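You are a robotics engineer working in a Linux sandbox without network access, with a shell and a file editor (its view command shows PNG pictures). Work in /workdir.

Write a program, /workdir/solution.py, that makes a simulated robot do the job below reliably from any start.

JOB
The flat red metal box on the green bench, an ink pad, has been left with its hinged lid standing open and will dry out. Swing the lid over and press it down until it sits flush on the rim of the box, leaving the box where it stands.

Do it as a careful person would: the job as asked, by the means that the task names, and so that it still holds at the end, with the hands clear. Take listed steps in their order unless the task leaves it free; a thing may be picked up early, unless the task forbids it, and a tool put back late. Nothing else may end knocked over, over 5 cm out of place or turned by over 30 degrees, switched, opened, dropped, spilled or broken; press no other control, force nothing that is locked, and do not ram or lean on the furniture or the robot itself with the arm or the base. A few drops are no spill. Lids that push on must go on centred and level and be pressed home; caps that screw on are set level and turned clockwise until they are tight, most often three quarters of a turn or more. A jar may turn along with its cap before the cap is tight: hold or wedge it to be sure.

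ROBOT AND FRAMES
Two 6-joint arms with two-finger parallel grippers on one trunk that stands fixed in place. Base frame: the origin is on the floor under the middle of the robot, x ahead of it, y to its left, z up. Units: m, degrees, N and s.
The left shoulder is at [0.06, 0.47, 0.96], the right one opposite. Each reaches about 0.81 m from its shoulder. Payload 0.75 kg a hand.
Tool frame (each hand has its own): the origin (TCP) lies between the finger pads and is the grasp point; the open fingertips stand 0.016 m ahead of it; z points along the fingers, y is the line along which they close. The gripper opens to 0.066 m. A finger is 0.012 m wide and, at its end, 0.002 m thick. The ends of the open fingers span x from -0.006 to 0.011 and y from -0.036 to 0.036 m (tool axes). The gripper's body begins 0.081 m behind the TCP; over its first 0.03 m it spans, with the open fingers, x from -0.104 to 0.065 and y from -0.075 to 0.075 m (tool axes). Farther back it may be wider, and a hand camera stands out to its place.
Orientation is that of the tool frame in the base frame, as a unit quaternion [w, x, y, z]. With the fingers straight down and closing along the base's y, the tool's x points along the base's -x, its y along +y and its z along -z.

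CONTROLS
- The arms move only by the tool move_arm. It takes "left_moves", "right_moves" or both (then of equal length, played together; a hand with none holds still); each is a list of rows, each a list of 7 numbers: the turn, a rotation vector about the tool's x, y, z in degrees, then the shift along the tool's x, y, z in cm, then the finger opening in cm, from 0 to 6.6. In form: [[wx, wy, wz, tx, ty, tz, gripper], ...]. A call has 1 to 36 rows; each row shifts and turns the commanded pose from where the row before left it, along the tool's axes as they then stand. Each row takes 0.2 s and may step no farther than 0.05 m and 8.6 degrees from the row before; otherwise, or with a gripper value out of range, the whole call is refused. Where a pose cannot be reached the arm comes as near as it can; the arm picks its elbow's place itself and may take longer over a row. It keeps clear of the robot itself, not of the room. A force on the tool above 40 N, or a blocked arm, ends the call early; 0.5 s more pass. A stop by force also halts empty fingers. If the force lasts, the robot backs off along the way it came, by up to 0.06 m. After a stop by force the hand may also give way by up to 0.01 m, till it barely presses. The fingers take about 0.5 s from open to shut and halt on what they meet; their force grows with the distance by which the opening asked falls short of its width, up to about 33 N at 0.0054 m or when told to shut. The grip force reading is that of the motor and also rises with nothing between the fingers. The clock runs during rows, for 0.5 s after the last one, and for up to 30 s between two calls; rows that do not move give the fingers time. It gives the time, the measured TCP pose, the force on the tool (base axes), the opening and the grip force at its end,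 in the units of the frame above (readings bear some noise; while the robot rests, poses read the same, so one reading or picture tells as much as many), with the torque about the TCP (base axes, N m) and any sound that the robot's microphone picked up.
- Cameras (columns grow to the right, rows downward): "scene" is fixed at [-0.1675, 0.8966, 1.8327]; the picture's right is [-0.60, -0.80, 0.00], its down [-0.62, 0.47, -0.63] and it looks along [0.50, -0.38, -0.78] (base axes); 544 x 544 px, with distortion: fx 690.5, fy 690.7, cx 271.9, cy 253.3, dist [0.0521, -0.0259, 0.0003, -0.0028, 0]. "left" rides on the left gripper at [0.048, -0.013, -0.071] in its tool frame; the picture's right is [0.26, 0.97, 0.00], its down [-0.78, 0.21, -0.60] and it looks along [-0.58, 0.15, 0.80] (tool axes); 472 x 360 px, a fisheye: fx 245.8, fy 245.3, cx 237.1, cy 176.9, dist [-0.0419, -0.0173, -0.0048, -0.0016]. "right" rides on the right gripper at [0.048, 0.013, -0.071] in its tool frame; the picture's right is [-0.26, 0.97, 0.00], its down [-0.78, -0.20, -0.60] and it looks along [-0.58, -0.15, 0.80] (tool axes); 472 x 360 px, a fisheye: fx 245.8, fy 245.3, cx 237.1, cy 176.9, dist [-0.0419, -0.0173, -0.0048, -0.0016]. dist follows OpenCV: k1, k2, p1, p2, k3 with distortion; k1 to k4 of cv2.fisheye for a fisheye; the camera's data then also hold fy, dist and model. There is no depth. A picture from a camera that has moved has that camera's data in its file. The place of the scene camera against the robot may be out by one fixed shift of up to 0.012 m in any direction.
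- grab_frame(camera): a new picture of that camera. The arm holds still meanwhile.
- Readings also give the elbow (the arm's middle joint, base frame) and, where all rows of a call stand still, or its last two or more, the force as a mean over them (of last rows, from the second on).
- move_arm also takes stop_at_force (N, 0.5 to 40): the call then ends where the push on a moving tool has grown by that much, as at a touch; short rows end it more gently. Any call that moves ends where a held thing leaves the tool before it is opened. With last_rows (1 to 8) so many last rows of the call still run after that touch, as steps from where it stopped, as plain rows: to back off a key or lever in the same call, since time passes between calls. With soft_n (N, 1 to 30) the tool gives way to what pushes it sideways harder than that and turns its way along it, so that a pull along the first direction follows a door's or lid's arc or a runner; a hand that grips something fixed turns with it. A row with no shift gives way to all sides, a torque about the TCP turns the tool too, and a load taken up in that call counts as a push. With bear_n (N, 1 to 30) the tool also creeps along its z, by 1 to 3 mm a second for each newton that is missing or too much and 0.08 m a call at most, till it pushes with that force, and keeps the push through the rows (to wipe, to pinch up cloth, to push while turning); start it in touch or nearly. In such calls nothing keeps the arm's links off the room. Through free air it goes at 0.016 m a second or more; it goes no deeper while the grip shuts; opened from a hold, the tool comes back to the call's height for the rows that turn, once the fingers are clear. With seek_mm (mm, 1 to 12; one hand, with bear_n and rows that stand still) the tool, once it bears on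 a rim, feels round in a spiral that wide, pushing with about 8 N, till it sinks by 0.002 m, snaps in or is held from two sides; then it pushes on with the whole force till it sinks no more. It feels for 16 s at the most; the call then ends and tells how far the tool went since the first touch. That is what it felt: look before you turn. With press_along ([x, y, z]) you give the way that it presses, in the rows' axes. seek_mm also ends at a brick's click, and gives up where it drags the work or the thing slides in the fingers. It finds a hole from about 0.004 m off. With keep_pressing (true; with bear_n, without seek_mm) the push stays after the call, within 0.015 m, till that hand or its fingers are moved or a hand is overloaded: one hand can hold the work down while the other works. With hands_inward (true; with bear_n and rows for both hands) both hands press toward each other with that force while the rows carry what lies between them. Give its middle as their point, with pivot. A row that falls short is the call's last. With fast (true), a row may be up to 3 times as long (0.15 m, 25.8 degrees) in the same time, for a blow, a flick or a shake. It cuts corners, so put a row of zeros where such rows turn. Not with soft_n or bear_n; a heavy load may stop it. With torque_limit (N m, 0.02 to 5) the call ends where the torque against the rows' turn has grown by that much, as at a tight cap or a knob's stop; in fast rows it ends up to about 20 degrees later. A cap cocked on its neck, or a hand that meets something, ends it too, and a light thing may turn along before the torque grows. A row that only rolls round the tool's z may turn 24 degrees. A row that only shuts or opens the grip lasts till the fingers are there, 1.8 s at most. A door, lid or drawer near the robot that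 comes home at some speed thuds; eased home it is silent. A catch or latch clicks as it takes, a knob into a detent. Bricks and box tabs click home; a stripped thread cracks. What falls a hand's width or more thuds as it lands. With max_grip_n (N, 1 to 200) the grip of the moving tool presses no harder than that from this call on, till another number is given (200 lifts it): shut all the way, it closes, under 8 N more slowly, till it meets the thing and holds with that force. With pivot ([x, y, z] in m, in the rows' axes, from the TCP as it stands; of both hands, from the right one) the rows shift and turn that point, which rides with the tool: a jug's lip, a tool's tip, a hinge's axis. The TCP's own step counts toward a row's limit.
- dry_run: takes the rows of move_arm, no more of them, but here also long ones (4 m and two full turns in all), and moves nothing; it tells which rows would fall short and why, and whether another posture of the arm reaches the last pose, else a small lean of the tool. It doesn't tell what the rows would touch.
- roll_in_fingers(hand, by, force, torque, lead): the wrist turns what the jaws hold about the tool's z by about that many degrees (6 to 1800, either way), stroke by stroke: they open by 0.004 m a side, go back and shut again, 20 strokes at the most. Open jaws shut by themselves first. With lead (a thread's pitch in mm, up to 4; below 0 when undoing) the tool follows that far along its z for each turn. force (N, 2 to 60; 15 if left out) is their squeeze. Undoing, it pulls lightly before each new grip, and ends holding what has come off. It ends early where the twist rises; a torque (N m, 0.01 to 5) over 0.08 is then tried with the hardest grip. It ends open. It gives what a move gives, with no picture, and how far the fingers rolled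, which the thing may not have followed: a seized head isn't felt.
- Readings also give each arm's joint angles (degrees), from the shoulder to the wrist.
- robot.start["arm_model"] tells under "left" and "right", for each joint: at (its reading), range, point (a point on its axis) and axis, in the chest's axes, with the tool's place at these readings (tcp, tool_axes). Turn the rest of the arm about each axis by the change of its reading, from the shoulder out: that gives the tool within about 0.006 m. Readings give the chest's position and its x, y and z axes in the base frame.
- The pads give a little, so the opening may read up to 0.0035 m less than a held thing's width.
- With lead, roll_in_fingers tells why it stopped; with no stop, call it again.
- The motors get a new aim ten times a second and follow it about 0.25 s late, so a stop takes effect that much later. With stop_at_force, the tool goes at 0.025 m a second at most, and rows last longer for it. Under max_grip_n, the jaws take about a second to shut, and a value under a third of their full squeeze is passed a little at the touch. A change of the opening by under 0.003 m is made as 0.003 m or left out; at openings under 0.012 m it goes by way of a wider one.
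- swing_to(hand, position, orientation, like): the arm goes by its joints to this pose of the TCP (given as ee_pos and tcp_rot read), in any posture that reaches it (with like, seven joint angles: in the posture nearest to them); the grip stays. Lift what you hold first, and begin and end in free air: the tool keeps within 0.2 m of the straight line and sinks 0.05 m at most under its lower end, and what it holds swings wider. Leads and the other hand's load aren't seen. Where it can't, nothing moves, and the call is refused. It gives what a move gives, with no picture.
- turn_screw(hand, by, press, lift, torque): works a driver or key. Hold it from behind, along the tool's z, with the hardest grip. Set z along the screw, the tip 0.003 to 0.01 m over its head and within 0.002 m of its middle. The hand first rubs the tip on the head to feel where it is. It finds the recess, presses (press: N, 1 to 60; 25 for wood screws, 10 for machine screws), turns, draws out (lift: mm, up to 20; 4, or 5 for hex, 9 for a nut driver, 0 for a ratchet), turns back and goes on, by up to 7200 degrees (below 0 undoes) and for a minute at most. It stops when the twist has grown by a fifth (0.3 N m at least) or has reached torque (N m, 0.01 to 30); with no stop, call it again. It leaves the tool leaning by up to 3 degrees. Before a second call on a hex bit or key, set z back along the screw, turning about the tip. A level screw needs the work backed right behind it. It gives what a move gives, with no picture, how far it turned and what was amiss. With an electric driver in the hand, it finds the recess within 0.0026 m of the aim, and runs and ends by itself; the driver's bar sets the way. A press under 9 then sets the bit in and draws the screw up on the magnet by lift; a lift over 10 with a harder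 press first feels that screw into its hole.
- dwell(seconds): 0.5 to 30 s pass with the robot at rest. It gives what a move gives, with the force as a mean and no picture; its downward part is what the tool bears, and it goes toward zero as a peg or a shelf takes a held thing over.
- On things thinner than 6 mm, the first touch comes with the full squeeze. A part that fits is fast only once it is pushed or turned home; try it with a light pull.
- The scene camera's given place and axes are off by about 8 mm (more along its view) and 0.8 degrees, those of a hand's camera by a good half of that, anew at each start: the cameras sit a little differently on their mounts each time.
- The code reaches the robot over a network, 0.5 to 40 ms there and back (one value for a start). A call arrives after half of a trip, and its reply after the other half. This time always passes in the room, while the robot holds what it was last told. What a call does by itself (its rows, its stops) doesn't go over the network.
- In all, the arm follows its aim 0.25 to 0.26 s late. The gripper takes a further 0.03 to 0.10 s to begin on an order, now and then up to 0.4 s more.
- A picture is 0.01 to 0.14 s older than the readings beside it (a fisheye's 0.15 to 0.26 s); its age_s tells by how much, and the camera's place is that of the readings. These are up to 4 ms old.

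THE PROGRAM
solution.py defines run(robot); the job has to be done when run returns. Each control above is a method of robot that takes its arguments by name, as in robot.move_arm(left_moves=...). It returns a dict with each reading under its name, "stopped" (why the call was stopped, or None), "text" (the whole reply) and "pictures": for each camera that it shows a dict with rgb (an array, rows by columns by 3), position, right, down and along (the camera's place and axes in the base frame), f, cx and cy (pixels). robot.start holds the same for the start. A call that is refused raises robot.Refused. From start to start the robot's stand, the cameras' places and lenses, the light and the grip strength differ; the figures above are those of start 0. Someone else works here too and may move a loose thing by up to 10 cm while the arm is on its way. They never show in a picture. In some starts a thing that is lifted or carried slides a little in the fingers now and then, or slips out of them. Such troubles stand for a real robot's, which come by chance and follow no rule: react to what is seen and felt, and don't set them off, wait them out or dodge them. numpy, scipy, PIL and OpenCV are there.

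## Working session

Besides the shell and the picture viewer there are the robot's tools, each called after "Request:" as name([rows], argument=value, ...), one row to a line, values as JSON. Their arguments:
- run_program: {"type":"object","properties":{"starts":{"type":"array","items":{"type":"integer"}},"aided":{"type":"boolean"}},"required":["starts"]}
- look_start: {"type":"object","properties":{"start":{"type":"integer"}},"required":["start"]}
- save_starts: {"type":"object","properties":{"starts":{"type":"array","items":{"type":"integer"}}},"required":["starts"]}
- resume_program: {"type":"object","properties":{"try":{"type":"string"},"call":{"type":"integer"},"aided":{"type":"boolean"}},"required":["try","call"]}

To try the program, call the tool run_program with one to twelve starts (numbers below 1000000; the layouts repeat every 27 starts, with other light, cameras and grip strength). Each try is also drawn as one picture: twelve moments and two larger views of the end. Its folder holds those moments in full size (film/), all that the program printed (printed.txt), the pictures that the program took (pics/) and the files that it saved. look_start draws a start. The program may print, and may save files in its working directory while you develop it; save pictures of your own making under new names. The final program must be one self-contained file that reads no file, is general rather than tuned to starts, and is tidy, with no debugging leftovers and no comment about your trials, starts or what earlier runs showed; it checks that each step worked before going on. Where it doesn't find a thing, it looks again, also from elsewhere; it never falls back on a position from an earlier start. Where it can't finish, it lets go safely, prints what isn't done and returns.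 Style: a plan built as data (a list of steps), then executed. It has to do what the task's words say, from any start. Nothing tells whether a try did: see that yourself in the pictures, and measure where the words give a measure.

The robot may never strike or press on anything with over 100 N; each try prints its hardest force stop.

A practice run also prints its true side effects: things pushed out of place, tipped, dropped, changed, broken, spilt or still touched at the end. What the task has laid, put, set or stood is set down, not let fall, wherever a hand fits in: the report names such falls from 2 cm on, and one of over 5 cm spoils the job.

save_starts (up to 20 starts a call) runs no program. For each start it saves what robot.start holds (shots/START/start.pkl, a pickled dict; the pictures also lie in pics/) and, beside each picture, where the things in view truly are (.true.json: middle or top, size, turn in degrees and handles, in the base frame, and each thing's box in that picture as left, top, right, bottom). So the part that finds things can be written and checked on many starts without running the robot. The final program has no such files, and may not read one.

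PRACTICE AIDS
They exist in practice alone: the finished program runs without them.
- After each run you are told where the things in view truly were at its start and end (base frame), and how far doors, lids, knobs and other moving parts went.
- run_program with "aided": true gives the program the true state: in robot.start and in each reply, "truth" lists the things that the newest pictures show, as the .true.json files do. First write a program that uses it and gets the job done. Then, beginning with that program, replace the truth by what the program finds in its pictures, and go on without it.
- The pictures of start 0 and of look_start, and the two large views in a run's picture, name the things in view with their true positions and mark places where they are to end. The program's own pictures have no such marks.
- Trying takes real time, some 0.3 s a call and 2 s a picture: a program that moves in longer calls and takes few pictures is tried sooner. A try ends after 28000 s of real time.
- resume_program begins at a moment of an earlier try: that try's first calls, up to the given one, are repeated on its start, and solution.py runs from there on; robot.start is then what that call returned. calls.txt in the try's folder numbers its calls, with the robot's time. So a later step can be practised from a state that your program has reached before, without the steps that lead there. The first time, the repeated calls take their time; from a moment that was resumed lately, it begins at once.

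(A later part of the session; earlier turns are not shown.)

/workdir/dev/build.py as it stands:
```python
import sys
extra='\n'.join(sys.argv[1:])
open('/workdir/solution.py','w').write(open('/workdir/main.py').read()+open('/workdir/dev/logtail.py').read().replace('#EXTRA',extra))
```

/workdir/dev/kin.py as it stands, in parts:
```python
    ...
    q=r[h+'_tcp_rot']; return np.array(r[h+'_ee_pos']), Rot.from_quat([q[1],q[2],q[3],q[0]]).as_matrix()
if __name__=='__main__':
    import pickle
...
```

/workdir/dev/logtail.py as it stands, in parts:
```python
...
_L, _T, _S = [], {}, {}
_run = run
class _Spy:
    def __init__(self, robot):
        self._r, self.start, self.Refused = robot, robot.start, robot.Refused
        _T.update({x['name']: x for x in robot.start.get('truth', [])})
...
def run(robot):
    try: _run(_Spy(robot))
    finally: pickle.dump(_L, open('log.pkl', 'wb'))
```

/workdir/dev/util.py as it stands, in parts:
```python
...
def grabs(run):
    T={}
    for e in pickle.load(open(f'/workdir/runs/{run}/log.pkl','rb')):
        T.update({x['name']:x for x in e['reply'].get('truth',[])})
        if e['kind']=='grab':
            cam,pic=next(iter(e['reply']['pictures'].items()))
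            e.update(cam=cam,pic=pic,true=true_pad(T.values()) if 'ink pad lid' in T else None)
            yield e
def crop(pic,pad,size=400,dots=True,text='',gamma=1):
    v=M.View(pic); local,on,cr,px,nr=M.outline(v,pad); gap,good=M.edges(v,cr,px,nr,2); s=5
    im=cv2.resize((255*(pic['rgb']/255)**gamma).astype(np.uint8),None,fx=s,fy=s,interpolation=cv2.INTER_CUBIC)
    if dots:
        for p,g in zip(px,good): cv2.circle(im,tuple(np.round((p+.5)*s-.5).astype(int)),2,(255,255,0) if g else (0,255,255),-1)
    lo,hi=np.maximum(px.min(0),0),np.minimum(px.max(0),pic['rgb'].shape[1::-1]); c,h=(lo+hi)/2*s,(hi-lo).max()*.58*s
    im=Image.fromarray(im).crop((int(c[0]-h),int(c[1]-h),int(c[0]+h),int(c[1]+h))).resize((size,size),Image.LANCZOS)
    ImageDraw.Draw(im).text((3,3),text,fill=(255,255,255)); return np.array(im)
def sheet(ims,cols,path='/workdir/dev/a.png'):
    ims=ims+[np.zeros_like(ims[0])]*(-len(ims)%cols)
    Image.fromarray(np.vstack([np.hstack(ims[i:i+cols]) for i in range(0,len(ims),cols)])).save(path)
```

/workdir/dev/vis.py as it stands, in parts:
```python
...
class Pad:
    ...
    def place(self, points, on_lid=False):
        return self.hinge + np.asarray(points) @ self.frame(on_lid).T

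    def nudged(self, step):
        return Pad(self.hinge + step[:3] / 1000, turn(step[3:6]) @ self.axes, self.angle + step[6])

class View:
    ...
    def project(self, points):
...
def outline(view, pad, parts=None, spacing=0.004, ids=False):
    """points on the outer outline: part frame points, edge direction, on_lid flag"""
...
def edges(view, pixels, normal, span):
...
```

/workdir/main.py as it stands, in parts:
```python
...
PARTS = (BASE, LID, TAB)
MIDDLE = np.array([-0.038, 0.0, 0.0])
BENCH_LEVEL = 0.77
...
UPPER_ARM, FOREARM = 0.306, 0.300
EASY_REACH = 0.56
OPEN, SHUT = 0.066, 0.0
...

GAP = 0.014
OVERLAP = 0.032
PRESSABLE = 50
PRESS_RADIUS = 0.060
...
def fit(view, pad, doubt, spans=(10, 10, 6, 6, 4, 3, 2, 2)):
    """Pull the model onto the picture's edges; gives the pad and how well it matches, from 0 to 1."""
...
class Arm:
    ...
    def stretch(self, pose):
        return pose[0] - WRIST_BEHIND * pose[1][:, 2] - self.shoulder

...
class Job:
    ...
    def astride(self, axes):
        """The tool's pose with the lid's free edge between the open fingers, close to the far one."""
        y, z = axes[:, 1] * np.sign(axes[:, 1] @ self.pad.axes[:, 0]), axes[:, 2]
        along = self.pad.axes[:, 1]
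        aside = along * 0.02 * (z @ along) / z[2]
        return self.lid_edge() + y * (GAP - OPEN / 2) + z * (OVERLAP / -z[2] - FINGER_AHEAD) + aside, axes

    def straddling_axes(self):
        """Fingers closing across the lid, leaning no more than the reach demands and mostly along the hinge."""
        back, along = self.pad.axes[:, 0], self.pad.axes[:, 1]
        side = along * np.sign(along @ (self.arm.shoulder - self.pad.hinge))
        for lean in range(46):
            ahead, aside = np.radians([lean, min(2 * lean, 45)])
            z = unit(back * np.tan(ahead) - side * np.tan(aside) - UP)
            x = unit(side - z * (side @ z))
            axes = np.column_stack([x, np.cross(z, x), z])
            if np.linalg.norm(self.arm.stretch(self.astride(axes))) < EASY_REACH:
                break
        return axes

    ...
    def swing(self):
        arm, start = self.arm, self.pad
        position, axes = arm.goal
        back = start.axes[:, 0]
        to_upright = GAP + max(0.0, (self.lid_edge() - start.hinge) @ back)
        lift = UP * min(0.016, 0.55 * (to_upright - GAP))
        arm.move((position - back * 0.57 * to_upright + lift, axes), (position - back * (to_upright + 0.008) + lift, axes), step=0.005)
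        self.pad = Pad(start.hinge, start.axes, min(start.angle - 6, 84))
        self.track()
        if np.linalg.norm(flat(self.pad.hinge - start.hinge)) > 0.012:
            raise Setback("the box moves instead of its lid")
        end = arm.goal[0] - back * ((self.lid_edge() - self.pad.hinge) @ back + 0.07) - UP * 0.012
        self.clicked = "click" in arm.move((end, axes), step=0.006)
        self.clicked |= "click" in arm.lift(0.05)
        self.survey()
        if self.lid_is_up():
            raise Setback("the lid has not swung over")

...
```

View /workdir/dev/a.png

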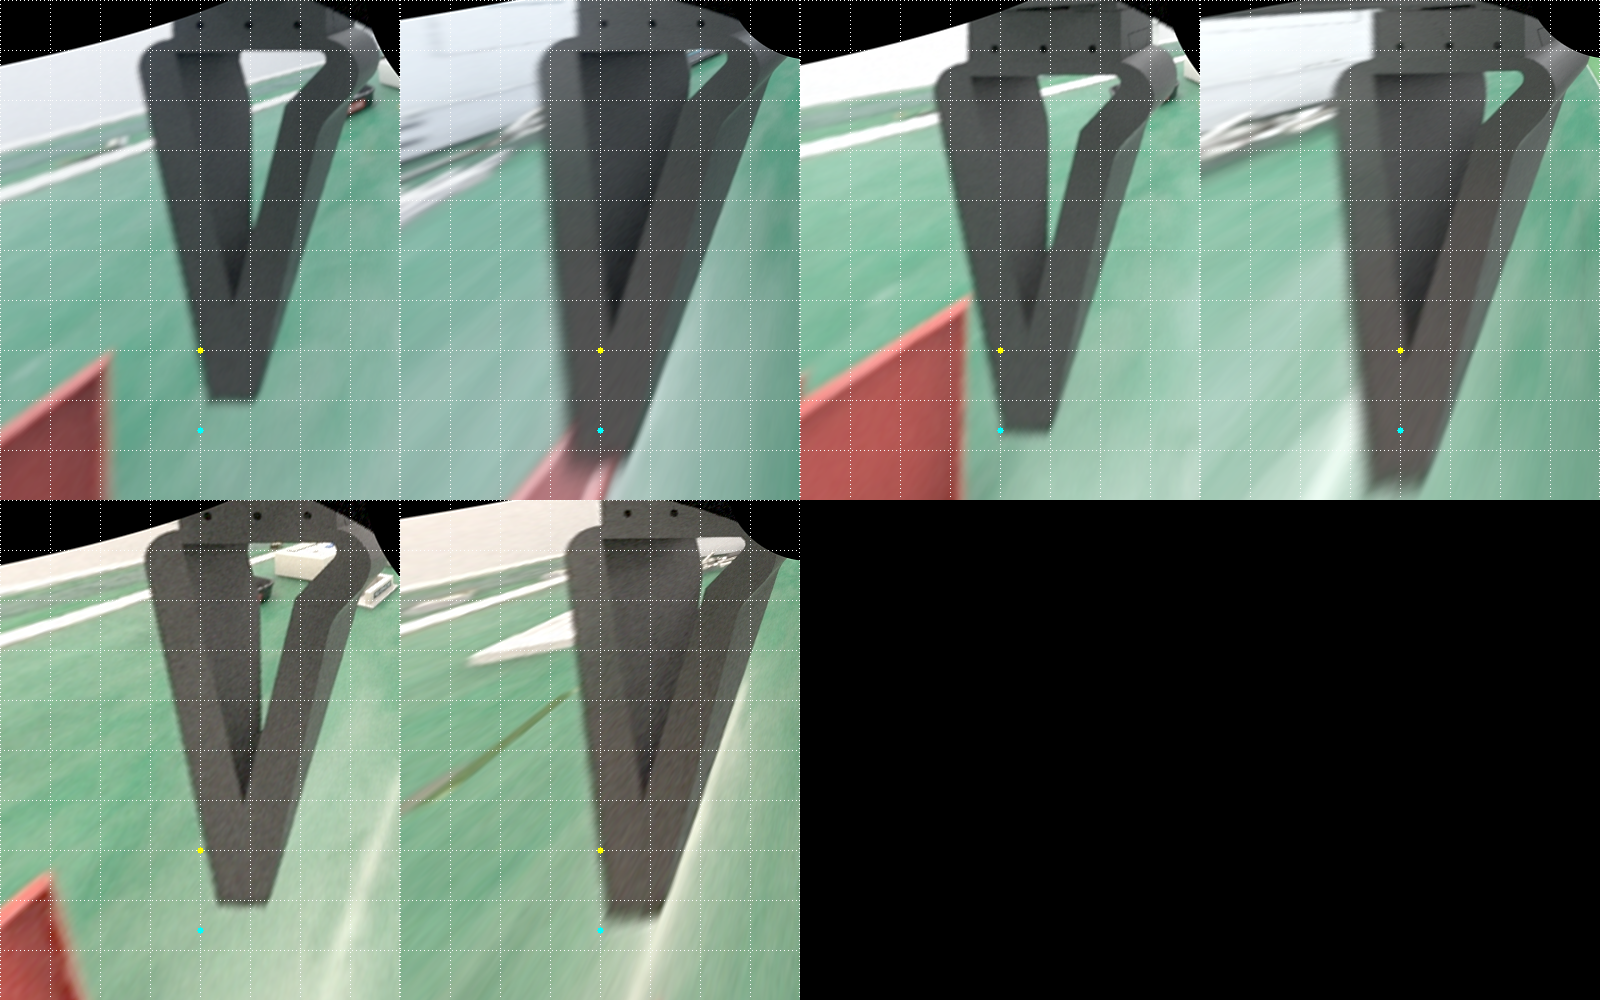

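```bash
cd /workdir/dev && cat > geo.py <<'E'
from util import *
turn,unit,UP=M.turn,M.unit,M.UP
# mm, pad frame; shoulder side = +y; tool +y = far
u,w=np.meshgrid(np.linspace(0,1,7),np.linspace(0,1,36)); u,w=u.ravel(),w.ravel()
fx=(-2-10*w)+u*(12+31*w); fz=16-71*w
FAR=np.column_stack([fx,0*fx+33,fz]); NEAR=np.vstack([FAR*[1,-1,1],np.column_stack([fx,-35-22*w,fz])[::3]])
CAM=np.array([[48,-13,-71]])-8*np.array([-.58,.15,.8])
LIDB=[([-74.5,-55,8],[-2,55,9.5]),([-74.5,-55,0],[-72.5,55,9.5]),([-74.5,53,0],[-2,55,9.5]),([-74.5,-55,0],[-2,-53,9.5]),([-4,-55,0],[-2,55,9.5]),([-82.5,-14,8],[-74.5,14,9.5])]
BASEB=[([-74,-55,-8],[0,55,1]),([-999,-999,-99],[999,999,-8])]
def dist(P,B):
    out=[]
    for lo,hi in B:
        d=np.maximum(np.array(lo)-P,P-np.array(hi)); out.append((np.linalg.norm(np.maximum(d,0),axis=1)+np.minimum(d.max(1),0)).min())
    return min(out)
def dl(P,a): return dist(P@turn([0,a,0]),LIDB)
def edge(a): return turn([0,a,0])@np.array([-82.5,0,9.5])
def axes(ahead,aside,roll):
    z=unit([np.tan(np.radians(ahead)),-np.tan(np.radians(aside)),-1]); x=unit(np.array([0,1,0])-z*z[1])
    return np.column_stack([x,np.cross(z,x),z])@turn([0,0,-roll])
def hook(P,a):
    """radial overlap of finger points near/behind the lid's outer face"""
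    r=np.hypot(P[:,0],P[:,2]); lim=np.where(np.abs(P[:,1])<14,83,np.where(np.abs(P[:,1])<55,75,0))
    ang=np.degrees(np.arctan2(P[:,2],-P[:,0])-np.arcsin(np.minimum(1,9.5/r)))
    m=r<lim
    return (ang[m].min() if m.any() else 999),(lim-r).max()
def stroke(R,path,a=110.4):
    """gives final angle, least overlap while in touch above 60 deg, near/cam clearances"""
    ov,near,cam=99,99,99
    for p,q in zip(path,path[1:]):
        for s in np.linspace(0,1,int(np.linalg.norm(q-p)/3)+2):
            t=p+s*(q-p); b,o=hook(FAR@R.T+t,a)
            if a-12<b<a:
                a=b
            if a>60 and (b<a+1 or a<110): ov=min(ov,o)
            N=NEAR@R.T+t; C=CAM@R.T+t
            if a>35: near=min(near,dl(N,a),dist(N,BASEB)); cam=min(cam,dl(C,a)-14,dist(C,BASEB)-14)
    return a,ov,near,cam
def plan(R,gap,over,aside,lift=16,drop=12):
    y,z=R[:,1],R[:,2]
    p=edge(110.4)+y*(gap-33)+z*(over/-z[2]-16)+np.array([0,aside,0])
    up=gap+edge(110.4)[0]; B=np.array([1.,0,0])
    return [p,p-B*.57*up+UP*lift,p-B*(up+8)+UP*lift,p-B*(up+78)+UP*(lift-drop)]
def report(R,path):
    far=min(dl(FAR@R.T+path[0]+UP*h,110.4) for h in range(0,50,3)); near=min(min(dl(NEAR@R.T+path[0]+UP*h,110.4) for h in range(0,50,3)),dist(NEAR@R.T+path[0],BASEB))
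    wrist=path[0]-200*R[:,2]
    return f'far {far:.0f} near {near:.0f} | end,ov,near,cam {np.array(stroke(R,path))} reach25 {np.linalg.norm(wrist-SH):.0f}'
SH=(np.array([60,470,960])-[535,-3,768])@turn([0,0,-7])
if __name__=='__main__':
  for ahead,side in((0,0),(8,16),(16,33),(22,45),(30,45),(40,45)):
    for roll in (0,10,20,30):
        R=axes(ahead,side,roll)
        print(ahead,side,roll,report(R,plan(R,14,32,20*np.tan(np.radians(side)))))
E
python3 geo.py
```

```text
0 0 0 far 14 near 36 | end,ov,near,cam [29.2 20.8 36.1 55. ] reach25 688
0 0 10 far 12 near 35 | end,ov,near,cam [28.8 21.5 35.  58.2] reach25 691
0 0 20 far 9 near 33 | end,ov,near,cam [28.9 22.1 32.5 61.6] reach25 693
0 0 30 far 6 near 29 | end,ov,near,cam [28.9 22.7 28.6 64.6] reach25 696
8 16 0 far 14 near 28 | end,ov,near,cam [27.8 18.5 27.6 39.3] reach25 635
8 16 10 far 13 near 29 | end,ov,near,cam [26.6 20.3 29.3 43.1] reach25 637
8 16 20 far 10 near 28 | end,ov,near,cam [26.6 21.8 28.1 48.1] reach25 640
8 16 30 far 6 near 25 | end,ov,near,cam [26.6 22.7 25.5 53.5] reach25 643
16 33 0 far 14 near 17 | end,ov,near,cam [26.7 15.9 17.5 28.1] reach25 592
16 33 10 far 14 near 21 | end,ov,near,cam [25.1 18.2 21.1 31. ] reach25 594
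16 33 20 far 9 near 23 | end,ov,near,cam [23.5 20.  23.5 35.2] reach25 595
16 33 30 far 4 near 23 | end,ov,near,cam [23.1 20.  22.9 40.2] reach25 597
22 45 0 far 14 near 9 | end,ov,near,cam [28.3 13.5  9.  23.7] reach25 574
22 45 10 far 14 near 14 | end,ov,near,cam [26.4 16.  14.  24.1] reach25 575
22 45 20 far 9 near 18 | end,ov,near,cam [24.5 17.  17.7 26.5] reach25 576
22 45 30 far 4 near 20 | end,ov,near,cam [22.6 15.5 20.1 30.5] reach25 577
30 45 0 far 14 near -1 | end,ov,near,cam [31.9  9.4 -0.6 21.7] reach25 563
30 45 10 far 15 near 3 | end,ov,near,cam [30.  11.1  3.4 21.1] reach25 564
30 45 20 far 10 near 8 | end,ov,near,cam [28.  12.9  7.6 22.6] reach25 565
30 45 30 far 5 near 11 | end,ov,near,cam [25.8 12.4 10.7 26.3] reach25 566
40 45 0 far 14 near -1 | end,ov,near,cam [37.3  4.9 -0.7 18.4] reach25 553
40 45 10 far 15 near -1 | end,ov,near,cam [35.4  5.4 -0.7 16.3] reach25 554
40 45 20 far 10 near -1 | end,ov,near,cam [33.3  7.3 -0.7 16.4] reach25 554
40 45 30 far 5 near -1 | end,ov,near,cam [31.   9.  -0.7 19.1] reach25 556
```

```bash
cd /workdir/dev && cat > geo2.py <<'E'
from geo import *
BODY=np.array([[x,y,z] for x,y in((65,30),(65,-30),(35,75),(35,-75)) for z in(-81,-111)])
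for ahead,side in((12,36),(15,45),(15,55),(18,55),(22,55),(28,55),(35,55),(18,62),(25,62)):
  for roll,aside in ((0,30),(10,30),(10,45),(15,45),(10,60)):
    R=axes(ahead,side,roll); path=plan(R,14,32,aside)
    print(ahead,side,roll,aside,report(R,path),'body',round((BODY@R.T+path[0])[:,2].min()+8))
E
python3 geo2.py
```

```text
12 36 0 30 far 16 near 22 | end,ov,near,cam [26.9 17.9 21.8 41. ] reach25 589 body 80
12 36 10 30 far 14 near 25 | end,ov,near,cam [26.2 19.1 25.4 41.6] reach25 591 body 84
12 36 10 45 far 16 near 25 | end,ov,near,cam [28.5 13.  25.4 54. ] reach25 584 body 84
12 36 15 45 far 15 near 27 | end,ov,near,cam [27.6 14.2 26.7 53.8] reach25 584 body 86
12 36 10 60 far 18 near 22 | end,ov,near,cam [28.5 13.5 22.4 67.2] reach25 577 body 84
15 45 0 30 far 15 near 18 | end,ov,near,cam [25.4 17.4 17.7 34.5] reach25 580 body 61
15 45 10 30 far 15 near 22 | end,ov,near,cam [23.7 19.9 22.1 34.5] reach25 581 body 65
15 45 10 45 far 17 near 22 | end,ov,near,cam [27.5 14.  22.1 47.7] reach25 574 body 65
15 45 15 45 far 15 near 24 | end,ov,near,cam [26.5 13.2 23.9 47.4] reach25 575 body 67
15 45 10 60 far 18 near 22 | end,ov,near,cam [27.5 13.1 21.8 59.2] reach25 568 body 65
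15 55 0 30 far 14 near 17 | end,ov,near,cam [24.8 18.  17.  22.2] reach25 583 body 41
15 55 10 30 far 15 near 22 | end,ov,near,cam [22.9 20.7 22.1 21.5] reach25 583 body 46
15 55 10 45 far 17 near 22 | end,ov,near,cam [22.9 21.4 22.1 35.5] reach25 577 body 46
15 55 15 45 far 16 near 24 | end,ov,near,cam [21.9 22.  24.1 35.2] reach25 577 body 49
15 55 10 60 far 18 near 22 | end,ov,near,cam [26.7 13.4 22.1 42.1] reach25 571 body 46
18 55 0 30 far 14 near 13 | end,ov,near,cam [26.  16.  13.4 21.9] reach25 579 body 40
18 55 10 30 far 16 near 19 | end,ov,near,cam [24.  18.6 18.7 20.7] reach25 579 body 44
18 55 10 45 far 17 near 19 | end,ov,near,cam [24.  19.3 18.7 34.8] reach25 573 body 44
18 55 15 45 far 16 near 21 | end,ov,near,cam [23.1 20.  20.9 34.3] reach25 573 body 47
18 55 10 60 far 19 near 19 | end,ov,near,cam [26.6 11.9 18.7 40.5] reach25 567 body 44
22 55 0 30 far 14 near 8 | end,ov,near,cam [27.7 14.   8.2 21.6] reach25 574 body 38
22 55 10 30 far 16 near 14 | end,ov,near,cam [25.7 16.6 13.9 19.6] reach25 574 body 41
22 55 10 45 far 18 near 14 | end,ov,near,cam [25.7 17.2 13.9 33.9] reach25 568 body 41
22 55 15 45 far 17 near 16 | end,ov,near,cam [24.7 17.9 16.3 33.2] reach25 568 body 43
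22 55 10 60 far 19 near 14 | end,ov,near,cam [27.   9.8 13.9 38.4] reach25 562 body 41
28 55 0 30 far 14 near 0 | end,ov,near,cam [30.4 10.6  0.1 21.2] reach25 568 body 35
28 55 10 30 far 16 near 6 | end,ov,near,cam [28.4 13.   6.1 18. ] reach25 568 body 37
28 55 10 45 far 18 near 6 | end,ov,near,cam [28.4 13.7  6.1 32.7] reach25 561 body 37
28 55 15 45 far 17 near 9 | end,ov,near,cam [27.3 14.3  8.7 31.5] reach25 561 body 38
28 55 10 60 far 20 near 6 | end,ov,near,cam [28.4  6.2  6.1 35.7] reach25 554 body 37
35 55 0 30 far 14 near -1 | end,ov,near,cam [34.1  6.8 -0.7 20.5] reach25 561 body 26
35 55 10 30 far 16 near -1 | end,ov,near,cam [32.1  8.4 -0.6 16.4] reach25 561 body 33
35 55 10 45 far 19 near -1 | end,ov,near,cam [32.1  9.6 -0.6 31.3] reach25 554 body 33
35 55 15 45 far 18 near -0 | end,ov,near,cam [31.  10.9 -0.5 29.5] reach25 554 body 34
35 55 10 60 far 20 near -1 | end,ov,near,cam [32.1  3.3 -0.6 33. ] reach25 547 body 33
18 62 0 30 far 14 near 13 | end,ov,near,cam [27.1 15.  12.9  8. ] reach25 587 body 26
18 62 10 30 far 15 near 19 | end,ov,near,cam [24.6 18.3 18.7  5.7] reach25 587 body 31
18 62 10 45 far 17 near 19 | end,ov,near,cam [23.6 19.7 18.7 20.3] reach25 580 body 31
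18 62 15 45 far 17 near 21 | end,ov,near,cam [22.6 21.1 21.1 19.7] reach25 581 body 34
18 62 10 60 far 18 near 19 | end,ov,near,cam [23.6 20.4 18.7 28.2] reach25 574 body 31
25 62 0 30 far 14 near 4 | end,ov,near,cam [30.1 11.1  3.7  8. ] reach25 581 body 23
25 62 10 30 far 16 near 10 | end,ov,near,cam [26.6 14.3 10.   4.7] reach25 580 body 26
25 62 10 45 far 18 near 10 | end,ov,near,cam [26.6 15.5 10.  19.7] reach25 574 body 26
25 62 15 45 far 17 near 13 | end,ov,near,cam [25.5 16.1 12.8 18.2] reach25 574 body 28
25 62 10 60 far 19 near 10 | end,ov,near,cam [26.6 16.1 10.  25.2] reach25 568 body 26
```

```bash
cd /workdir/dev && cat > geo3.py <<'E'
from geo import *
BODY=np.array([[x,y,z] for x,y in((65,30),(65,-30),(35,75),(35,-75)) for z in(-81,-111)])
def ax(L):
    a,s=np.radians([L,min(2.5*L,45)]); z=unit([np.tan(a),-np.tan(s),-1]); y=unit(np.array([1,0,0])-z*z[0]); return np.column_stack([np.cross(y,z),y,z]),np.tan(s)
for gap,over,aside,lift in((14,32,45,16),(13,33,40,14),(13,33,45,14),(12,32,40,13)):
  print(gap,over,aside,lift)
  for L in (0,5,10,14,18,22,26,30,35):
    R,t=ax(L); path=plan(R,gap,over,aside*t,lift)
    print('  ',L,report(R,path),'body',round((BODY@R.T+path[0])[:,2].min()+8))
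E
python3 geo3.py; python3 -c "
import json
for t in json.load(open('/workdir/shots/0/pics/000_scene.true.json'))['things']:
    if 'ink' in t['name']: print(t)"
```

```text
14 32 45 16
   0 far 14 near 36 | end,ov,near,cam [29.2 20.8 36.1 55. ] reach25 688 body 147
   5 far 14 near 31 | end,ov,near,cam [28.2 19.9 31.  44.7] reach25 647 body 126
   10 far 14 near 26 | end,ov,near,cam [28.2 18.4 26.1 40.8] reach25 610 body 102
   14 far 15 near 23 | end,ov,near,cam [28.  17.  22.7 42.9] reach25 586 body 83
   18 far 16 near 20 | end,ov,near,cam [28.3 12.7 19.8 46.7] reach25 569 body 63
   22 far 16 near 16 | end,ov,near,cam [28.1  9.4 16.1 45.4] reach25 563 body 60
   26 far 16 near 12 | end,ov,near,cam [27.9  8.  12.1 43.7] reach25 558 body 58
   30 far 16 near 8 | end,ov,near,cam [27.8  5.9  7.8 41.7] reach25 552 body 54
   35 far 16 near 2 | end,ov,near,cam [29.6  3.   1.9 38.7] reach25 547 body 50
13 33 40 14
   0 far 13 near 37 | end,ov,near,cam [26.1 22.6 36.7 54.4] reach25 687 body 146
   5 far 13 near 31 | end,ov,near,cam [25.1 21.6 31.5 43.8] reach25 647 body 125
   10 far 13 near 26 | end,ov,near,cam [22.8 21.5 26.5 38.8] reach25 611 body 101
   14 far 14 near 23 | end,ov,near,cam [23.3 20.8 22.9 39.6] reach25 588 body 81
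   18 far 15 near 20 | end,ov,near,cam [24.2 19.  20.  41.4] reach25 572 body 62
   22 far 14 near 16 | end,ov,near,cam [24.6 17.  16.2 40. ] reach25 566 body 59
   26 far 14 near 12 | end,ov,near,cam [24.5 13.9 12.1 38.4] reach25 560 body 56
   30 far 14 near 8 | end,ov,near,cam [25.7 11.6  7.7 36.4] reach25 555 body 53
   35 far 13 near 2 | end,ov,near,cam [27.5  8.6  1.6 33.4] reach25 550 body 49
13 33 45 14
   0 far 13 near 37 | end,ov,near,cam [26.1 22.6 36.7 54.4] reach25 687 body 146
   5 far 13 near 31 | end,ov,near,cam [25.1 21.6 31.5 44.2] reach25 646 body 125
   10 far 13 near 26 | end,ov,near,cam [24.4 20.8 26.5 40.3] reach25 609 body 101
   14 far 14 near 23 | end,ov,near,cam [24.8 19.  22.9 42.4] reach25 586 body 81
   18 far 15 near 20 | end,ov,near,cam [24.8 14.6 20.  45.8] reach25 569 body 62
   22 far 15 near 16 | end,ov,near,cam [24.6 12.7 16.2 44.4] reach25 563 body 59
   26 far 15 near 12 | end,ov,near,cam [24.5 10.7 12.1 42.6] reach25 558 body 56
   30 far 15 near 8 | end,ov,near,cam [25.7  7.6  7.7 40.6] reach25 553 body 53
   35 far 15 near 2 | end,ov,near,cam [27.5  5.5  1.6 37.5] reach25 547 body 49
12 32 40 13
   0 far 12 near 38 | end,ov,near,cam [26.1 22.6 38.  55.7] reach25 687 body 147
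   5 far 12 near 33 | end,ov,near,cam [25.  21.8 32.8 45.2] reach25 646 body 126
   10 far 12 near 28 | end,ov,near,cam [23.8 20.9 27.9 40.2] reach25 609 body 102
   14 far 13 near 24 | end,ov,near,cam [23.2 20.4 24.4 41. ] reach25 586 body 82
   18 far 14 near 21 | end,ov,near,cam [24.6 17.5 21.5 42.9] reach25 570 body 63
   22 far 13 near 18 | end,ov,near,cam [24.4 16.5 17.8 41.5] reach25 564 body 60
   26 far 13 near 14 | end,ov,near,cam [24.2 14.5 13.8 39.9] reach25 559 body 57
   30 far 13 near 9 | end,ov,near,cam [25.4 11.3  9.4 38. ] reach25 553 body 54
   35 far 12 near 3 | end,ov,near,cam [27.1  8.4  3.3 35. ] reach25 548 body 50
{'name': 'ink pad lid', 'centre': [0.58, 0.736, 0.803], 'handles': [[0.591, 0.745, 0.839]], 'moves': 'turns', 'axis': [-0.65, 0.76, 0.0], 'pivot': [0.564, 0.722, 0.768], 'now': 110.4, 'shut_open': [0.0, 120.0], 'box': [57, 274, 106, 349]}
{'name': 'ink pad', 'centre': [0.535, 0.697, 0.765], 'size': [0.11, 0.072, 0.01], 'yaw': -49.0, 'tilt': 0, 'foot_top_z': [0.76, 0.769], 'box': [86, 300, 146, 359]}
```

```bash
cd /workdir && python3 - <<'E'
s=open('main.py').read()
def rep(a,b):
    global s
    assert s.count(a)==1,a
    s=s.replace(a,b)
rep("EASY_REACH = 0.56","EASY_REACH = 0.545")
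rep("GAP = 0.014\nOVERLAP = 0.032\n","GAP = 0.013\nOVERLAP = 0.033\nASIDE = 0.040\n")
rep("along * 0.02 * (z @ along)","along * ASIDE * (z @ along)")
rep("""        for lean in range(46):
            ahead, aside = np.radians([lean, min(2 * lean, 45)])
            z = unit(back * np.tan(ahead) - side * np.tan(aside) - UP)
            x = unit(side - z * (side @ z))
            axes = np.column_stack([x, np.cross(z, x), z])
            if np.linalg.norm(self.arm.stretch(self.astride(axes))) < EASY_REACH:
""","""        for lean in range(36):
            ahead, aside = np.radians([lean, min(2.5 * lean, 45)])
            z = unit(back * np.tan(ahead) - side * np.tan(aside) - UP)
            x = unit(np.cross(back, z))
            x *= np.sign(x @ side)
            axes = np.column_stack([x, np.cross(z, x), z])
            if np.linalg.norm(self.arm.stretch(self.astride(axes))) < EASY_REACH + 0.001 * lean:
""")
rep("min(0.016, 0.55 * (to_upright - GAP))","min(0.014, 0.55 * (to_upright - GAP))")
open('main.py','w').write(s)

s=open('dev/logtail.py').read()
rep("_run = run\n","_run = run\n_out = []\ndef _p(*a): _out.append(' '.join(map(str, a)))\n")
s=s.replace("print(","_p(")
rep("""    try: _run(_Spy(robot))
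    finally: pickle.dump(_L, open('log.pkl', 'wb'))""","""    import builtins
    _out.clear(); _L.clear()
    globals()['print'] = lambda *a: (builtins.print(*a), _p(*a))
    try: _run(_Spy(robot))
    finally:
        pickle.dump(_L, open('log.pkl', 'wb')); open('log.txt', 'w').write('\\n'.join(_out) + '\\n')
        mv = [e for e in _L if e['kind'] == 'move']
        if mv:
            e = max(mv, key=lambda e: np.linalg.norm(e['reply'][e['side'] + '_force']))
            builtins.print('maxF', round(np.linalg.norm(e['reply'][e['side'] + '_force'])), e['step'], 'heard', [(e['step'], e['reply']['heard'], e['reply'][e['side'] + '_force'][2]) for e in mv if e['reply'].get('heard')])""")
open('dev/logtail.py','w').write(s)
E
python3 dev/build.py "PLAN.insert(5, ('peek', peek, None))" && python3 -c "import solution"
```

```text
(no output)
```

Request:
run_program(starts=[25,19,11,2,4,5,7,9,13,14,15,16], aided=true)

```text
start 25: the program ran to its end; ended at 48 s after 31 calls; force stops 0; side effects: none; picture: runs/007_start25/film.png
truly, at the start (base frame, m): ink pad lid middle [0.556, -0.005, 0.803], turned to 110.4 degrees (shut 0.0, open 120.0); ink pad middle [0.497, 0.002, 0.765], turned -97.0 degrees
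truly, at the end (base frame, m): ink pad lid middle [0.495, 0.002, 0.775], turned to -0.0 degrees (shut 0.0, open 120.0); ink pad middle [0.496, 0.002, 0.765], turned -97.0 degrees; tape strip middle [0.648, -0.191, 0.76], turned -97.0 degrees; module holder middle [0.694, 0.381, 0.775], turned -94.0 degrees
truly, parts that move: ink pad lid turns from 0 (shut) to 120 (open) degrees: 110.4 at the start, -0 to 110.4 on the way, -0 at the end
The lid is shut and sits flush.
maxF 27 straddle heard [('press', 'click', 10.4)]

start 19: the program ran to its end; ended at 49 s after 32 calls; force stops 0; side effects: none; picture: runs/007_start19/film.png
truly, at the start (base frame, m): ink pad lid middle [0.56, 0.01, 0.803], turned to 110.4 degrees (shut 0.0, open 120.0); ink pad middle [0.5, 0.012, 0.765], turned -92.0 degrees
truly, at the end (base frame, m): ink pad lid middle [0.498, 0.012, 0.775], turned to -0.0 degrees (shut 0.0, open 120.0); ink pad middle [0.499, 0.012, 0.765], turned -92.0 degrees; tape strip middle [0.668, -0.166, 0.76], turned -92.0 degrees; module holder middle [0.661, 0.407, 0.775], turned -89.0 degrees
truly, parts that move: ink pad lid turns from 0 (shut) to 120 (open) degrees: 110.4 at the start, -0 to 110.4 on the way, -0 at the end
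The lid is shut and sits flush.
maxF 26 press heard [('press', 'click', 11.8)]

start 11: the program ran to its end; ended at 46 s after 31 calls; force stops 0; side effects: none; picture: runs/007_start11/film.png
truly, at the start (base frame, m): ink pad lid middle [0.556, -0.019, 0.803], turned to 110.4 degrees (shut 0.0, open 120.0); ink pad middle [0.496, -0.014, 0.765], turned -95.0 degrees; tape strip middle [0.655, -0.201, 0.76], turned -95.0 degrees; module holder middle [0.679, 0.372, 0.775], turned -92.0 degrees
truly, at the end (base frame, m): ink pad lid middle [0.495, -0.014, 0.775], turned to -0.0 degrees (shut 0.0, open 120.0); ink pad middle [0.496, -0.014, 0.765], turned -95.0 degrees; tape strip middle [0.655, -0.201, 0.76], turned -95.0 degrees; torn foam tray middle [0.738, -0.363, 0.767], turned -98.0 degrees
truly, parts that move: ink pad lid turns from 0 (shut) to 120 (open) degrees: 110.4 at the start, -0 to 110.4 on the way, -0 at the end
The lid is shut and sits flush.
maxF 28 straddle heard [('press', 'click', 12.6)]

start 2: the program ran to its end; ended at 45 s after 29 calls; force stops 0; side effects: none; picture: runs/007_start2/film.png
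truly, at the start (base frame, m): ink pad lid middle [0.482, 0.776, 0.803], turned to 110.4 degrees (shut 0.0, open 120.0); ink pad middle [0.439, 0.734, 0.765], turned -45.0 degrees
truly, at the end (base frame, m): ink pad lid middle [0.438, 0.733, 0.775], turned to -0.0 degrees (shut 0.0, open 120.0); ink pad middle [0.439, 0.734, 0.765], turned -45.0 degrees; tape strip middle [0.684, 0.733, 0.76], turned -46.0 degrees; round sticker middle [0.672, 0.811, 0.76], turned 25.0 degrees
truly, parts that move: ink pad lid turns from 0 (shut) to 120 (open) degrees: 110.4 at the start, -0 to 110.4 on the way, -0 at the end
The lid is shut and sits flush.
maxF 21 straddle heard [('press', 'click', 8.1)]

start 4: the program ran to its end; ended at 45 s after 29 calls; force stops 0; side effects: none; picture: runs/007_start4/film.png
truly, at the start (base frame, m): ink pad lid middle [0.585, 0.727, 0.803], turned to 110.4 degrees (shut 0.0, open 120.0); ink pad middle [0.547, 0.681, 0.765], turned -40.0 degrees
truly, at the end (base frame, m): ink pad lid middle [0.546, 0.68, 0.775], turned to -0.0 degrees (shut 0.0, open 120.0); ink pad middle [0.547, 0.681, 0.765], turned -40.0 degrees; tape strip middle [0.791, 0.704, 0.76], turned -40.0 degrees; round sticker middle [0.771, 0.781, 0.76], turned 30.0 degrees
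truly, parts that move: ink pad lid turns from 0 (shut) to 120 (open) degrees: 110.4 at the start, -0 to 110.4 on the way, -0 at the end
The lid is shut and sits flush.
maxF 24 straddle heard [('press', 'click', 14.3)]

start 5: the program ran to its end; ended at 46 s after 31 calls; force stops 0; side effects: none; picture: runs/007_start5/film.png
truly, at the start (base frame, m): ink pad lid middle [0.524, -0.045, 0.803], turned to 110.4 degrees (shut 0.0, open 120.0); ink pad middle [0.464, -0.041, 0.765], turned -94.0 degrees; tape strip middle [0.626, -0.225, 0.76], turned -94.0 degrees; round sticker middle [0.676, -0.164, 0.76], turned -24.0 degrees
truly, at the end (base frame, m): ink pad lid middle [0.463, -0.041, 0.775], turned to -0.0 degrees (shut 0.0, open 120.0); ink pad middle [0.464, -0.041, 0.765], turned -94.0 degrees; tape strip middle [0.626, -0.225, 0.76], turned -94.0 degrees; round sticker middle [0.676, -0.164, 0.76], turned -24.0 degrees; torn foam tray middle [0.71, -0.386, 0.767], turned -97.0 degrees
truly, parts that move: ink pad lid turns from 0 (shut) to 120 (open) degrees: 110.4 at the start, 0 to 110.4 on the way, -0 at the end
The lid is shut and sits flush.
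maxF 27 swing heard [('press', 'click', 9.1)]

start 7: the program ran to its end; ended at 46 s after 29 calls; force stops 0; side effects: none; picture: runs/007_start7/film.png
truly, at the start (base frame, m): ink pad lid middle [0.601, 0.701, 0.803], turned to 110.4 degrees (shut 0.0, open 120.0); module holder middle [0.363, 1.036, 0.775], turned -39.0 degrees
truly, at the end (base frame, m): ink pad lid middle [0.56, 0.656, 0.775], turned to -0.0 degrees (shut 0.0, open 120.0); ink pad middle [0.561, 0.657, 0.765], turned -42.0 degrees; tape strip middle [0.805, 0.67, 0.76], turned -42.0 degrees; round sticker middle [0.788, 0.747, 0.76], turned 28.0 degrees; module holder middle [0.363, 1.036, 0.775], turned -39.0 degrees
truly, parts that move: ink pad lid turns from 0 (shut) to 120 (open) degrees: 110.4 at the start, -0 to 110.4 on the way, -0 at the end
The lid is shut and sits flush.
maxF 29 straddle heard [('press', 'click', 16.8)]

start 9: the program ran to its end; ended at 46 s after 29 calls; force stops 0; side effects: none; picture: runs/007_start9/film.png
truly, at the start (base frame, m): ink pad lid middle [0.595, 0.728, 0.803], turned to 110.4 degrees (shut 0.0, open 120.0)
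truly, at the end (base frame, m): ink pad lid middle [0.548, 0.69, 0.775], turned to -0.0 degrees (shut 0.0, open 120.0); ink pad middle [0.549, 0.691, 0.765], turned -51.0 degrees; tape strip middle [0.792, 0.664, 0.76], turned -52.0 degrees; round sticker middle [0.788, 0.743, 0.76], turned 19.0 degrees
truly, parts that move: ink pad lid turns from 0 (shut) to 120 (open) degrees: 110.4 at the start, -0 to 110.4 on the way, -0 at the end
The lid is shut and sits flush.
maxF 28 straddle heard [('press', 'click', 9.5)]

start 13: the program ran to its end; ended at 45 s after 30 calls; force stops 0; side effects: none; picture: runs/007_start13/film.png
truly, at the start (base frame, m): ink pad lid middle [0.514, 0.014, 0.803], turned to 110.4 degrees (shut 0.0, open 120.0); ink pad middle [0.453, 0.014, 0.765], turned -90.0 degrees; tape strip middle [0.627, -0.159, 0.76], turned -91.0 degrees; round sticker middle [0.673, -0.095, 0.76], turned -20.0 degrees; module holder middle [0.604, 0.414, 0.775], turned -87.0 degrees; torn foam tray middle [0.722, -0.314, 0.767], turned -93.0 degrees
truly, at the end (base frame, m): ink pad lid middle [0.452, 0.014, 0.775], turned to -0.0 degrees (shut 0.0, open 120.0); ink pad middle [0.454, 0.014, 0.765], turned -90.0 degrees; round sticker middle [0.673, -0.095, 0.76], turned -20.0 degrees; tape strip middle [0.627, -0.159, 0.76], turned -91.0 degrees; module holder middle [0.604, 0.414, 0.775], turned -87.0 degrees
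truly, parts that move: ink pad lid turns from 0 (shut) to 120 (open) degrees: 110.4 at the start, -0 to 110.4 on the way, -0 at the end
The lid is shut and sits flush.
maxF 23 straddle heard [('press', 'click', 10.5)]

start 14: the program ran to its end; ended at 47 s after 33 calls; force stops 0; side effects: none; picture: runs/007_start14/film.png
truly, at the start (base frame, m): ink pad lid middle [0.529, 0.037, 0.803], turned to 110.4 degrees (shut 0.0, open 120.0); ink pad middle [0.469, 0.031, 0.765], turned -84.0 degrees; module holder middle [0.573, 0.445, 0.775], turned -81.0 degrees; tape strip middle [0.662, -0.121, 0.76], turned -84.0 degrees
truly, at the end (base frame, m): ink pad lid middle [0.469, 0.03, 0.775], turned to -0.0 degrees (shut 0.0, open 120.0); ink pad middle [0.47, 0.03, 0.765], turned -83.0 degrees; tape strip middle [0.662, -0.121, 0.76], turned -84.0 degrees; module holder middle [0.573, 0.445, 0.775], turned -81.0 degrees
truly, parts that move: ink pad lid turns from 0 (shut) to 120 (open) degrees: 110.4 at the start, -0 to 110.4 on the way, -0 at the end
The lid is shut and sits flush.
maxF 26 press heard [('press', 'click', 13.1)]

start 15: the program ran to its end; ended at 48 s after 32 calls; force stops 0; side effects: none; picture: runs/007_start15/film.png
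truly, at the start (base frame, m): ink pad lid middle [0.499, 0.037, 0.803], turned to 110.4 degrees (shut 0.0, open 120.0); ink pad middle [0.439, 0.034, 0.765], turned -87.0 degrees; tape strip middle [0.621, -0.13, 0.76], turned -88.0 degrees; module holder middle [0.569, 0.441, 0.775], turned -84.0 degrees
truly, at the end (base frame, m): ink pad lid middle [0.438, 0.034, 0.775], turned to -0.0 degrees (shut 0.0, open 120.0); ink pad middle [0.439, 0.034, 0.765], turned -87.0 degrees; tape strip middle [0.621, -0.13, 0.76], turned -88.0 degrees; module holder middle [0.569, 0.441, 0.775], turned -84.0 degrees
truly, parts that move: ink pad lid turns from 0 (shut) to 120 (open) degrees: 110.4 at the start, -0 to 110.4 on the way, -0 at the end
The lid is shut and sits flush.
maxF 27 press heard [('press', 'click', 14.1)]

start 16: the program ran to its end; ended at 45 s after 30 calls; force stops 0; side effects: none; picture: runs/007_start16/film.png
truly, at the start (base frame, m): ink pad lid middle [0.498, 0.005, 0.803], turned to 110.4 degrees (shut 0.0, open 120.0); ink pad middle [0.438, 0.007, 0.765], turned -91.0 degrees; module holder middle [0.597, 0.403, 0.775], turned -88.0 degrees; tape strip middle [0.608, -0.17, 0.76], turned -92.0 degrees
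truly, at the end (base frame, m): ink pad lid middle [0.437, 0.007, 0.775], turned to -0.0 degrees (shut 0.0, open 120.0); ink pad middle [0.438, 0.007, 0.765], turned -91.0 degrees; tape strip middle [0.608, -0.17, 0.76], turned -92.0 degrees; module holder middle [0.597, 0.403, 0.775], turned -88.0 degrees
truly, parts that move: ink pad lid turns from 0 (shut) to 120 (open) degrees: 110.4 at the start, -0 to 110.4 on the way, -0 at the end
The lid is shut and sits flush.
maxF 25 press heard [('press', 'click', 13.6)]
```

```bash
cd /workdir/dev && cat > dims2.py <<'E'
from util import *
import glob,os,sys
runs=[os.path.basename(r) for r in sorted(glob.glob('/workdir/runs/00[67]_*'))]
data=[]
for r in runs:
    for e in grabs(r):
        if e['cam']!='scene' and e.get('pad') and e['quality']>0.85:
            data.append([r,e['step'],M.View(e['pic']),M.Pad(e['pad'][0],e['pad'][1],e['true'].angle)])
print(len(data))
D=dict(front=-74,back=-2,bhalf=55,foot=-7.7,rim=-1,lfront=-74.5,lback=-2,llow=.5,ltop=10.5,tfront=-82.5,thalf=14,tlow=8.8,ttop=10.5)
def setd(d):
    a=lambda *v:np.array(v)/1000
    M.BASE=(False,a(d['front'],-d['bhalf'],d['foot']),a(d['back'],d['bhalf'],d['rim']))
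    M.LID=(True,a(d['lfront'],-55,d['llow']),a(d['lback'],55,d['ltop']))
    M.TAB=(True,a(d['tfront'],-d['thalf'],d['tlow']),a(d['lfront'],d['thalf'],d['ttop']))
    M.PARTS=(M.BASE,M.LID,M.TAB); return M.PARTS
keys=list(D)
for it in range(7):
    H=np.eye(len(keys))*3; g=np.zeros(len(keys)); tot=[]
    alt=[setd({**D,k:D[k]+.01}) for k in keys]; parts=setd(D)
    for d in data:
        view=d[2]; d[3]=pad=M.fit(view,d[3],[100,100,100,20,20,20,.001],(6,3,2) if it==0 else (3,2))[0]
        local,on,cr,px,nr=M.outline(view,pad); gap,good=M.edges(view,cr,px,nr,2)
        onedge=lambda P:(np.isclose(local,P[1],atol=1e-9)|np.isclose(local,P[2],atol=1e-9)).sum(1)>=2
        inside=lambda P:((local>=P[1]-1e-9)&(local<=P[2]+1e-9)).all(1)
        idx=np.where(~on,0,np.where(onedge(parts[1])&inside(parts[1]),1,2))
        lohi=lambda P:[np.array([q[n] for q in P])[idx] for n in (1,2)]
        lo,hi=lohi(parts); share=(local-lo)/(hi-lo)
        def seen(p,P):
            lo,hi=lohi(P); return (view.project(p.place(lo+share*(hi-lo),on))*nr).sum(1)
        s0=seen(pad,parts)
        A=np.column_stack([(seen(pad.nudged(.01*e),parts)-s0)/.01 for e in np.eye(7)[:6]])
        B=np.column_stack([(seen(pad,P)-s0)/.01 for P in alt])
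        w=good/(1+(gap/.6)**2); Ai=np.linalg.inv(A.T@(A*w[:,None])+1e-6*np.eye(6)); Bp=B-A@Ai@(A.T@(B*w[:,None]))
        H+=Bp.T@(Bp*w[:,None]); g+=Bp.T@(w*gap); tot+=list(gap[good])
    for k,x in zip(keys,np.linalg.solve(H,g)): D[k]+=x
    print(it,np.median(np.abs(tot)).round(3),{k:round(float(v),1) for k,v in D.items()})
E
python3 dims2.py
```

```text
143
0 0.194 {'front': -74.5, 'back': -2.8, 'bhalf': 54.9, 'foot': -6.9, 'rim': -1.6, 'lfront': -74.8, 'lback': -2.7, 'llow': 0.0, 'ltop': 9.8, 'tfront': -82.9, 'thalf': 13.8, 'tlow': 8.3, 'ttop': 9.8}
1 0.119 {'front': -74.6, 'back': -3.1, 'bhalf': 54.9, 'foot': -6.6, 'rim': -1.8, 'lfront': -74.9, 'lback': -2.8, 'llow': -0.1, 'ltop': 9.7, 'tfront': -82.9, 'thalf': 13.8, 'tlow': 8.1, 'ttop': 9.7}
2 0.112 {'front': -74.7, 'back': -3.1, 'bhalf': 54.9, 'foot': -6.5, 'rim': -1.8, 'lfront': -74.9, 'lback': -2.9, 'llow': -0.1, 'ltop': 9.7, 'tfront': -82.9, 'thalf': 13.7, 'tlow': 8.1, 'ttop': 9.7}
3 0.111 {'front': -74.7, 'back': -3.2, 'bhalf': 54.9, 'foot': -6.5, 'rim': -1.8, 'lfront': -74.9, 'lback': -2.9, 'llow': -0.1, 'ltop': 9.7, 'tfront': -82.9, 'thalf': 13.7, 'tlow': 8.0, 'ttop': 9.6}
4 0.111 {'front': -74.7, 'back': -3.2, 'bhalf': 54.9, 'foot': -6.5, 'rim': -1.8, 'lfront': -74.9, 'lback': -2.9, 'llow': -0.1, 'ltop': 9.7, 'tfront': -82.9, 'thalf': 13.7, 'tlow': 8.0, 'ttop': 9.6}
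5 0.111 {'front': -74.7, 'back': -3.2, 'bhalf': 54.9, 'foot': -6.5, 'rim': -1.8, 'lfront': -74.9, 'lback': -2.9, 'llow': -0.1, 'ltop': 9.6, 'tfront': -82.9, 'thalf': 13.7, 'tlow': 8.0, 'ttop': 9.6}
6 0.111 {'front': -74.7, 'back': -3.2, 'bhalf': 54.9, 'foot': -6.5, 'rim': -1.8, 'lfront': -74.9, 'lback': -2.9, 'llow': -0.1, 'ltop': 9.6, 'tfront': -82.9, 'thalf': 13.7, 'tlow': 8.0, 'ttop': 9.6}
```

```bash
cd /workdir && python3 - <<'E'
import re
s=open('main.py').read()
s=re.sub(r"BASE = .*\nLID = .*\nTAB = .*\n","""BASE = (False, np.array([-0.0748, -0.055, -0.0065]), np.array([-0.003, 0.055, -0.0015]))
LID = (True, np.array([-0.075, -0.055, 0.0]), np.array([-0.003, 0.055, 0.0096]))
TAB = (True, np.array([-0.083, -0.014, 0.008]), np.array([-0.075, 0.014, 0.0096]))
""",s).replace("MIDDLE = np.array([-0.038","MIDDLE = np.array([-0.039")
open('main.py','w').write(s)
E
cd dev && cat > t_flush.py <<'E'
from util import *
import glob,os,sys
ims=[]
for r in [os.path.basename(r) for p in sys.argv[1:] for r in sorted(glob.glob('/workdir/runs/'+p))]:
    out=[]
    for e in grabs(r):
        if e['cam']!='scene' and e.get('pad') and e['pad'][2]<60:
            v=M.View(e['pic']); p=M.Pad(*e['prior']) if e['name']=='track' else M.Pad(*e['pad'])
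            pad,q=max((M.fit(v,p,(15,15,15,4,4,4,10),(s,s,14,10,6,4,3,2,2)) for s in (16,40)),key=lambda x:x[1])
            out.append(f"{e['step']} {e['true'].angle if e['true'] else ''}>{pad.angle:.1f} q{q:.2f}")
            if e['step'] in('peek','inspect'): ims.append(crop(e['pic'],pad,400,len(ims)%4>1,r+' '+out[-1]))
    print(r,' | '.join(out))
sheet(ims[:12],4)
E
python3 t_flush.py '00[67]_*'
```

```text
006_start0 swing 3.6>3.3 q0.95 | peek 3.6>3.9 q0.95 | press 3.6>4.6 q0.98 | inspect -0.0>0.1 q0.96
006_start1 swing 3.6>3.1 q1.00 | peek 3.6>3.5 q0.96 | press 3.6>4.7 q0.99 | inspect -0.0>-0.0 q0.99
006_start10 swing 3.7>2.9 q0.99 | peek 3.7>3.5 q0.98 | press 3.7>4.6 q0.98 | inspect -0.0>-0.0 q0.98
006_start12 swing 2.9>2.6 q0.97 | peek 2.9>3.1 q0.94 | press 2.9>4.1 q0.96 | inspect -0.0>0.1 q0.91
006_start25 swing 38.0>37.5 q0.95 | press 38.0>38.0 q0.93 | inspect -0.0>-0.2 q0.98
006_start3 swing 2.9>3.5 q0.99 | peek 2.9>3.1 q0.98 | press 2.9>4.5 q0.93 | inspect -0.0>0.1 q0.99
007_start11 swing 3.6>4.1 q0.93 | peek 3.6>3.8 q0.99 | press 3.6>3.4 q0.97 | inspect -0.0>-0.1 q0.99
007_start13 swing 2.9>3.5 q0.91 | peek 2.9>2.8 q0.97 | press 2.9>2.5 q0.91 | inspect -0.0>-0.2 q0.97
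007_start14 swing 2.9>4.0 q0.93 | peek 2.9>3.1 q1.00 | press 2.9>-4.3 q0.85 | inspect -0.0>-0.1 q0.99
007_start15 swing 3.6>3.4 q0.97 | peek 3.6>3.7 q0.99 | press 3.6>-4.8 q0.87 | inspect -0.0>-0.2 q0.97
007_start16 swing 3.7>3.9 q0.95 | peek 3.7>3.8 q0.99 | press 3.7>2.9 q0.96 | inspect -0.0>-0.1 q0.96
007_start19 swing 3.6>5.8 q0.94 | peek 3.6>3.9 q0.99 | press 3.6>4.0 q0.96 | inspect -0.0>0.1 q1.00
007_start2 swing 2.9>3.8 q0.94 | peek 2.9>2.9 q0.94 | press 2.9>3.9 q0.99 | inspect -0.0>-0.0 q0.94
007_start25 swing 2.9>2.4 q0.91 | peek 2.9>2.9 q1.00 | press 2.9>2.5 q0.88 | inspect -0.0>-0.1 q0.98
007_start4 swing 3.7>3.3 q0.98 | peek 3.7>3.8 q0.99 | press 3.7>4.6 q0.93 | inspect -0.0>0.1 q0.99
007_start5 swing 2.9>3.0 q0.96 | peek 2.9>3.2 q1.00 | press 2.9>3.4 q0.93 | inspect -0.0>-0.1 q1.00
007_start7 swing 3.7>2.5 q0.99 | peek 3.7>4.1 q0.87 | press 3.7>5.3 q0.93 | inspect -0.0>0.5 q0.92
007_start9 swing 2.9>3.3 q0.94 | peek 2.9>2.9 q1.00 | press 2.9>3.5 q0.99 | inspect -0.0>-0.0 q0.97
```

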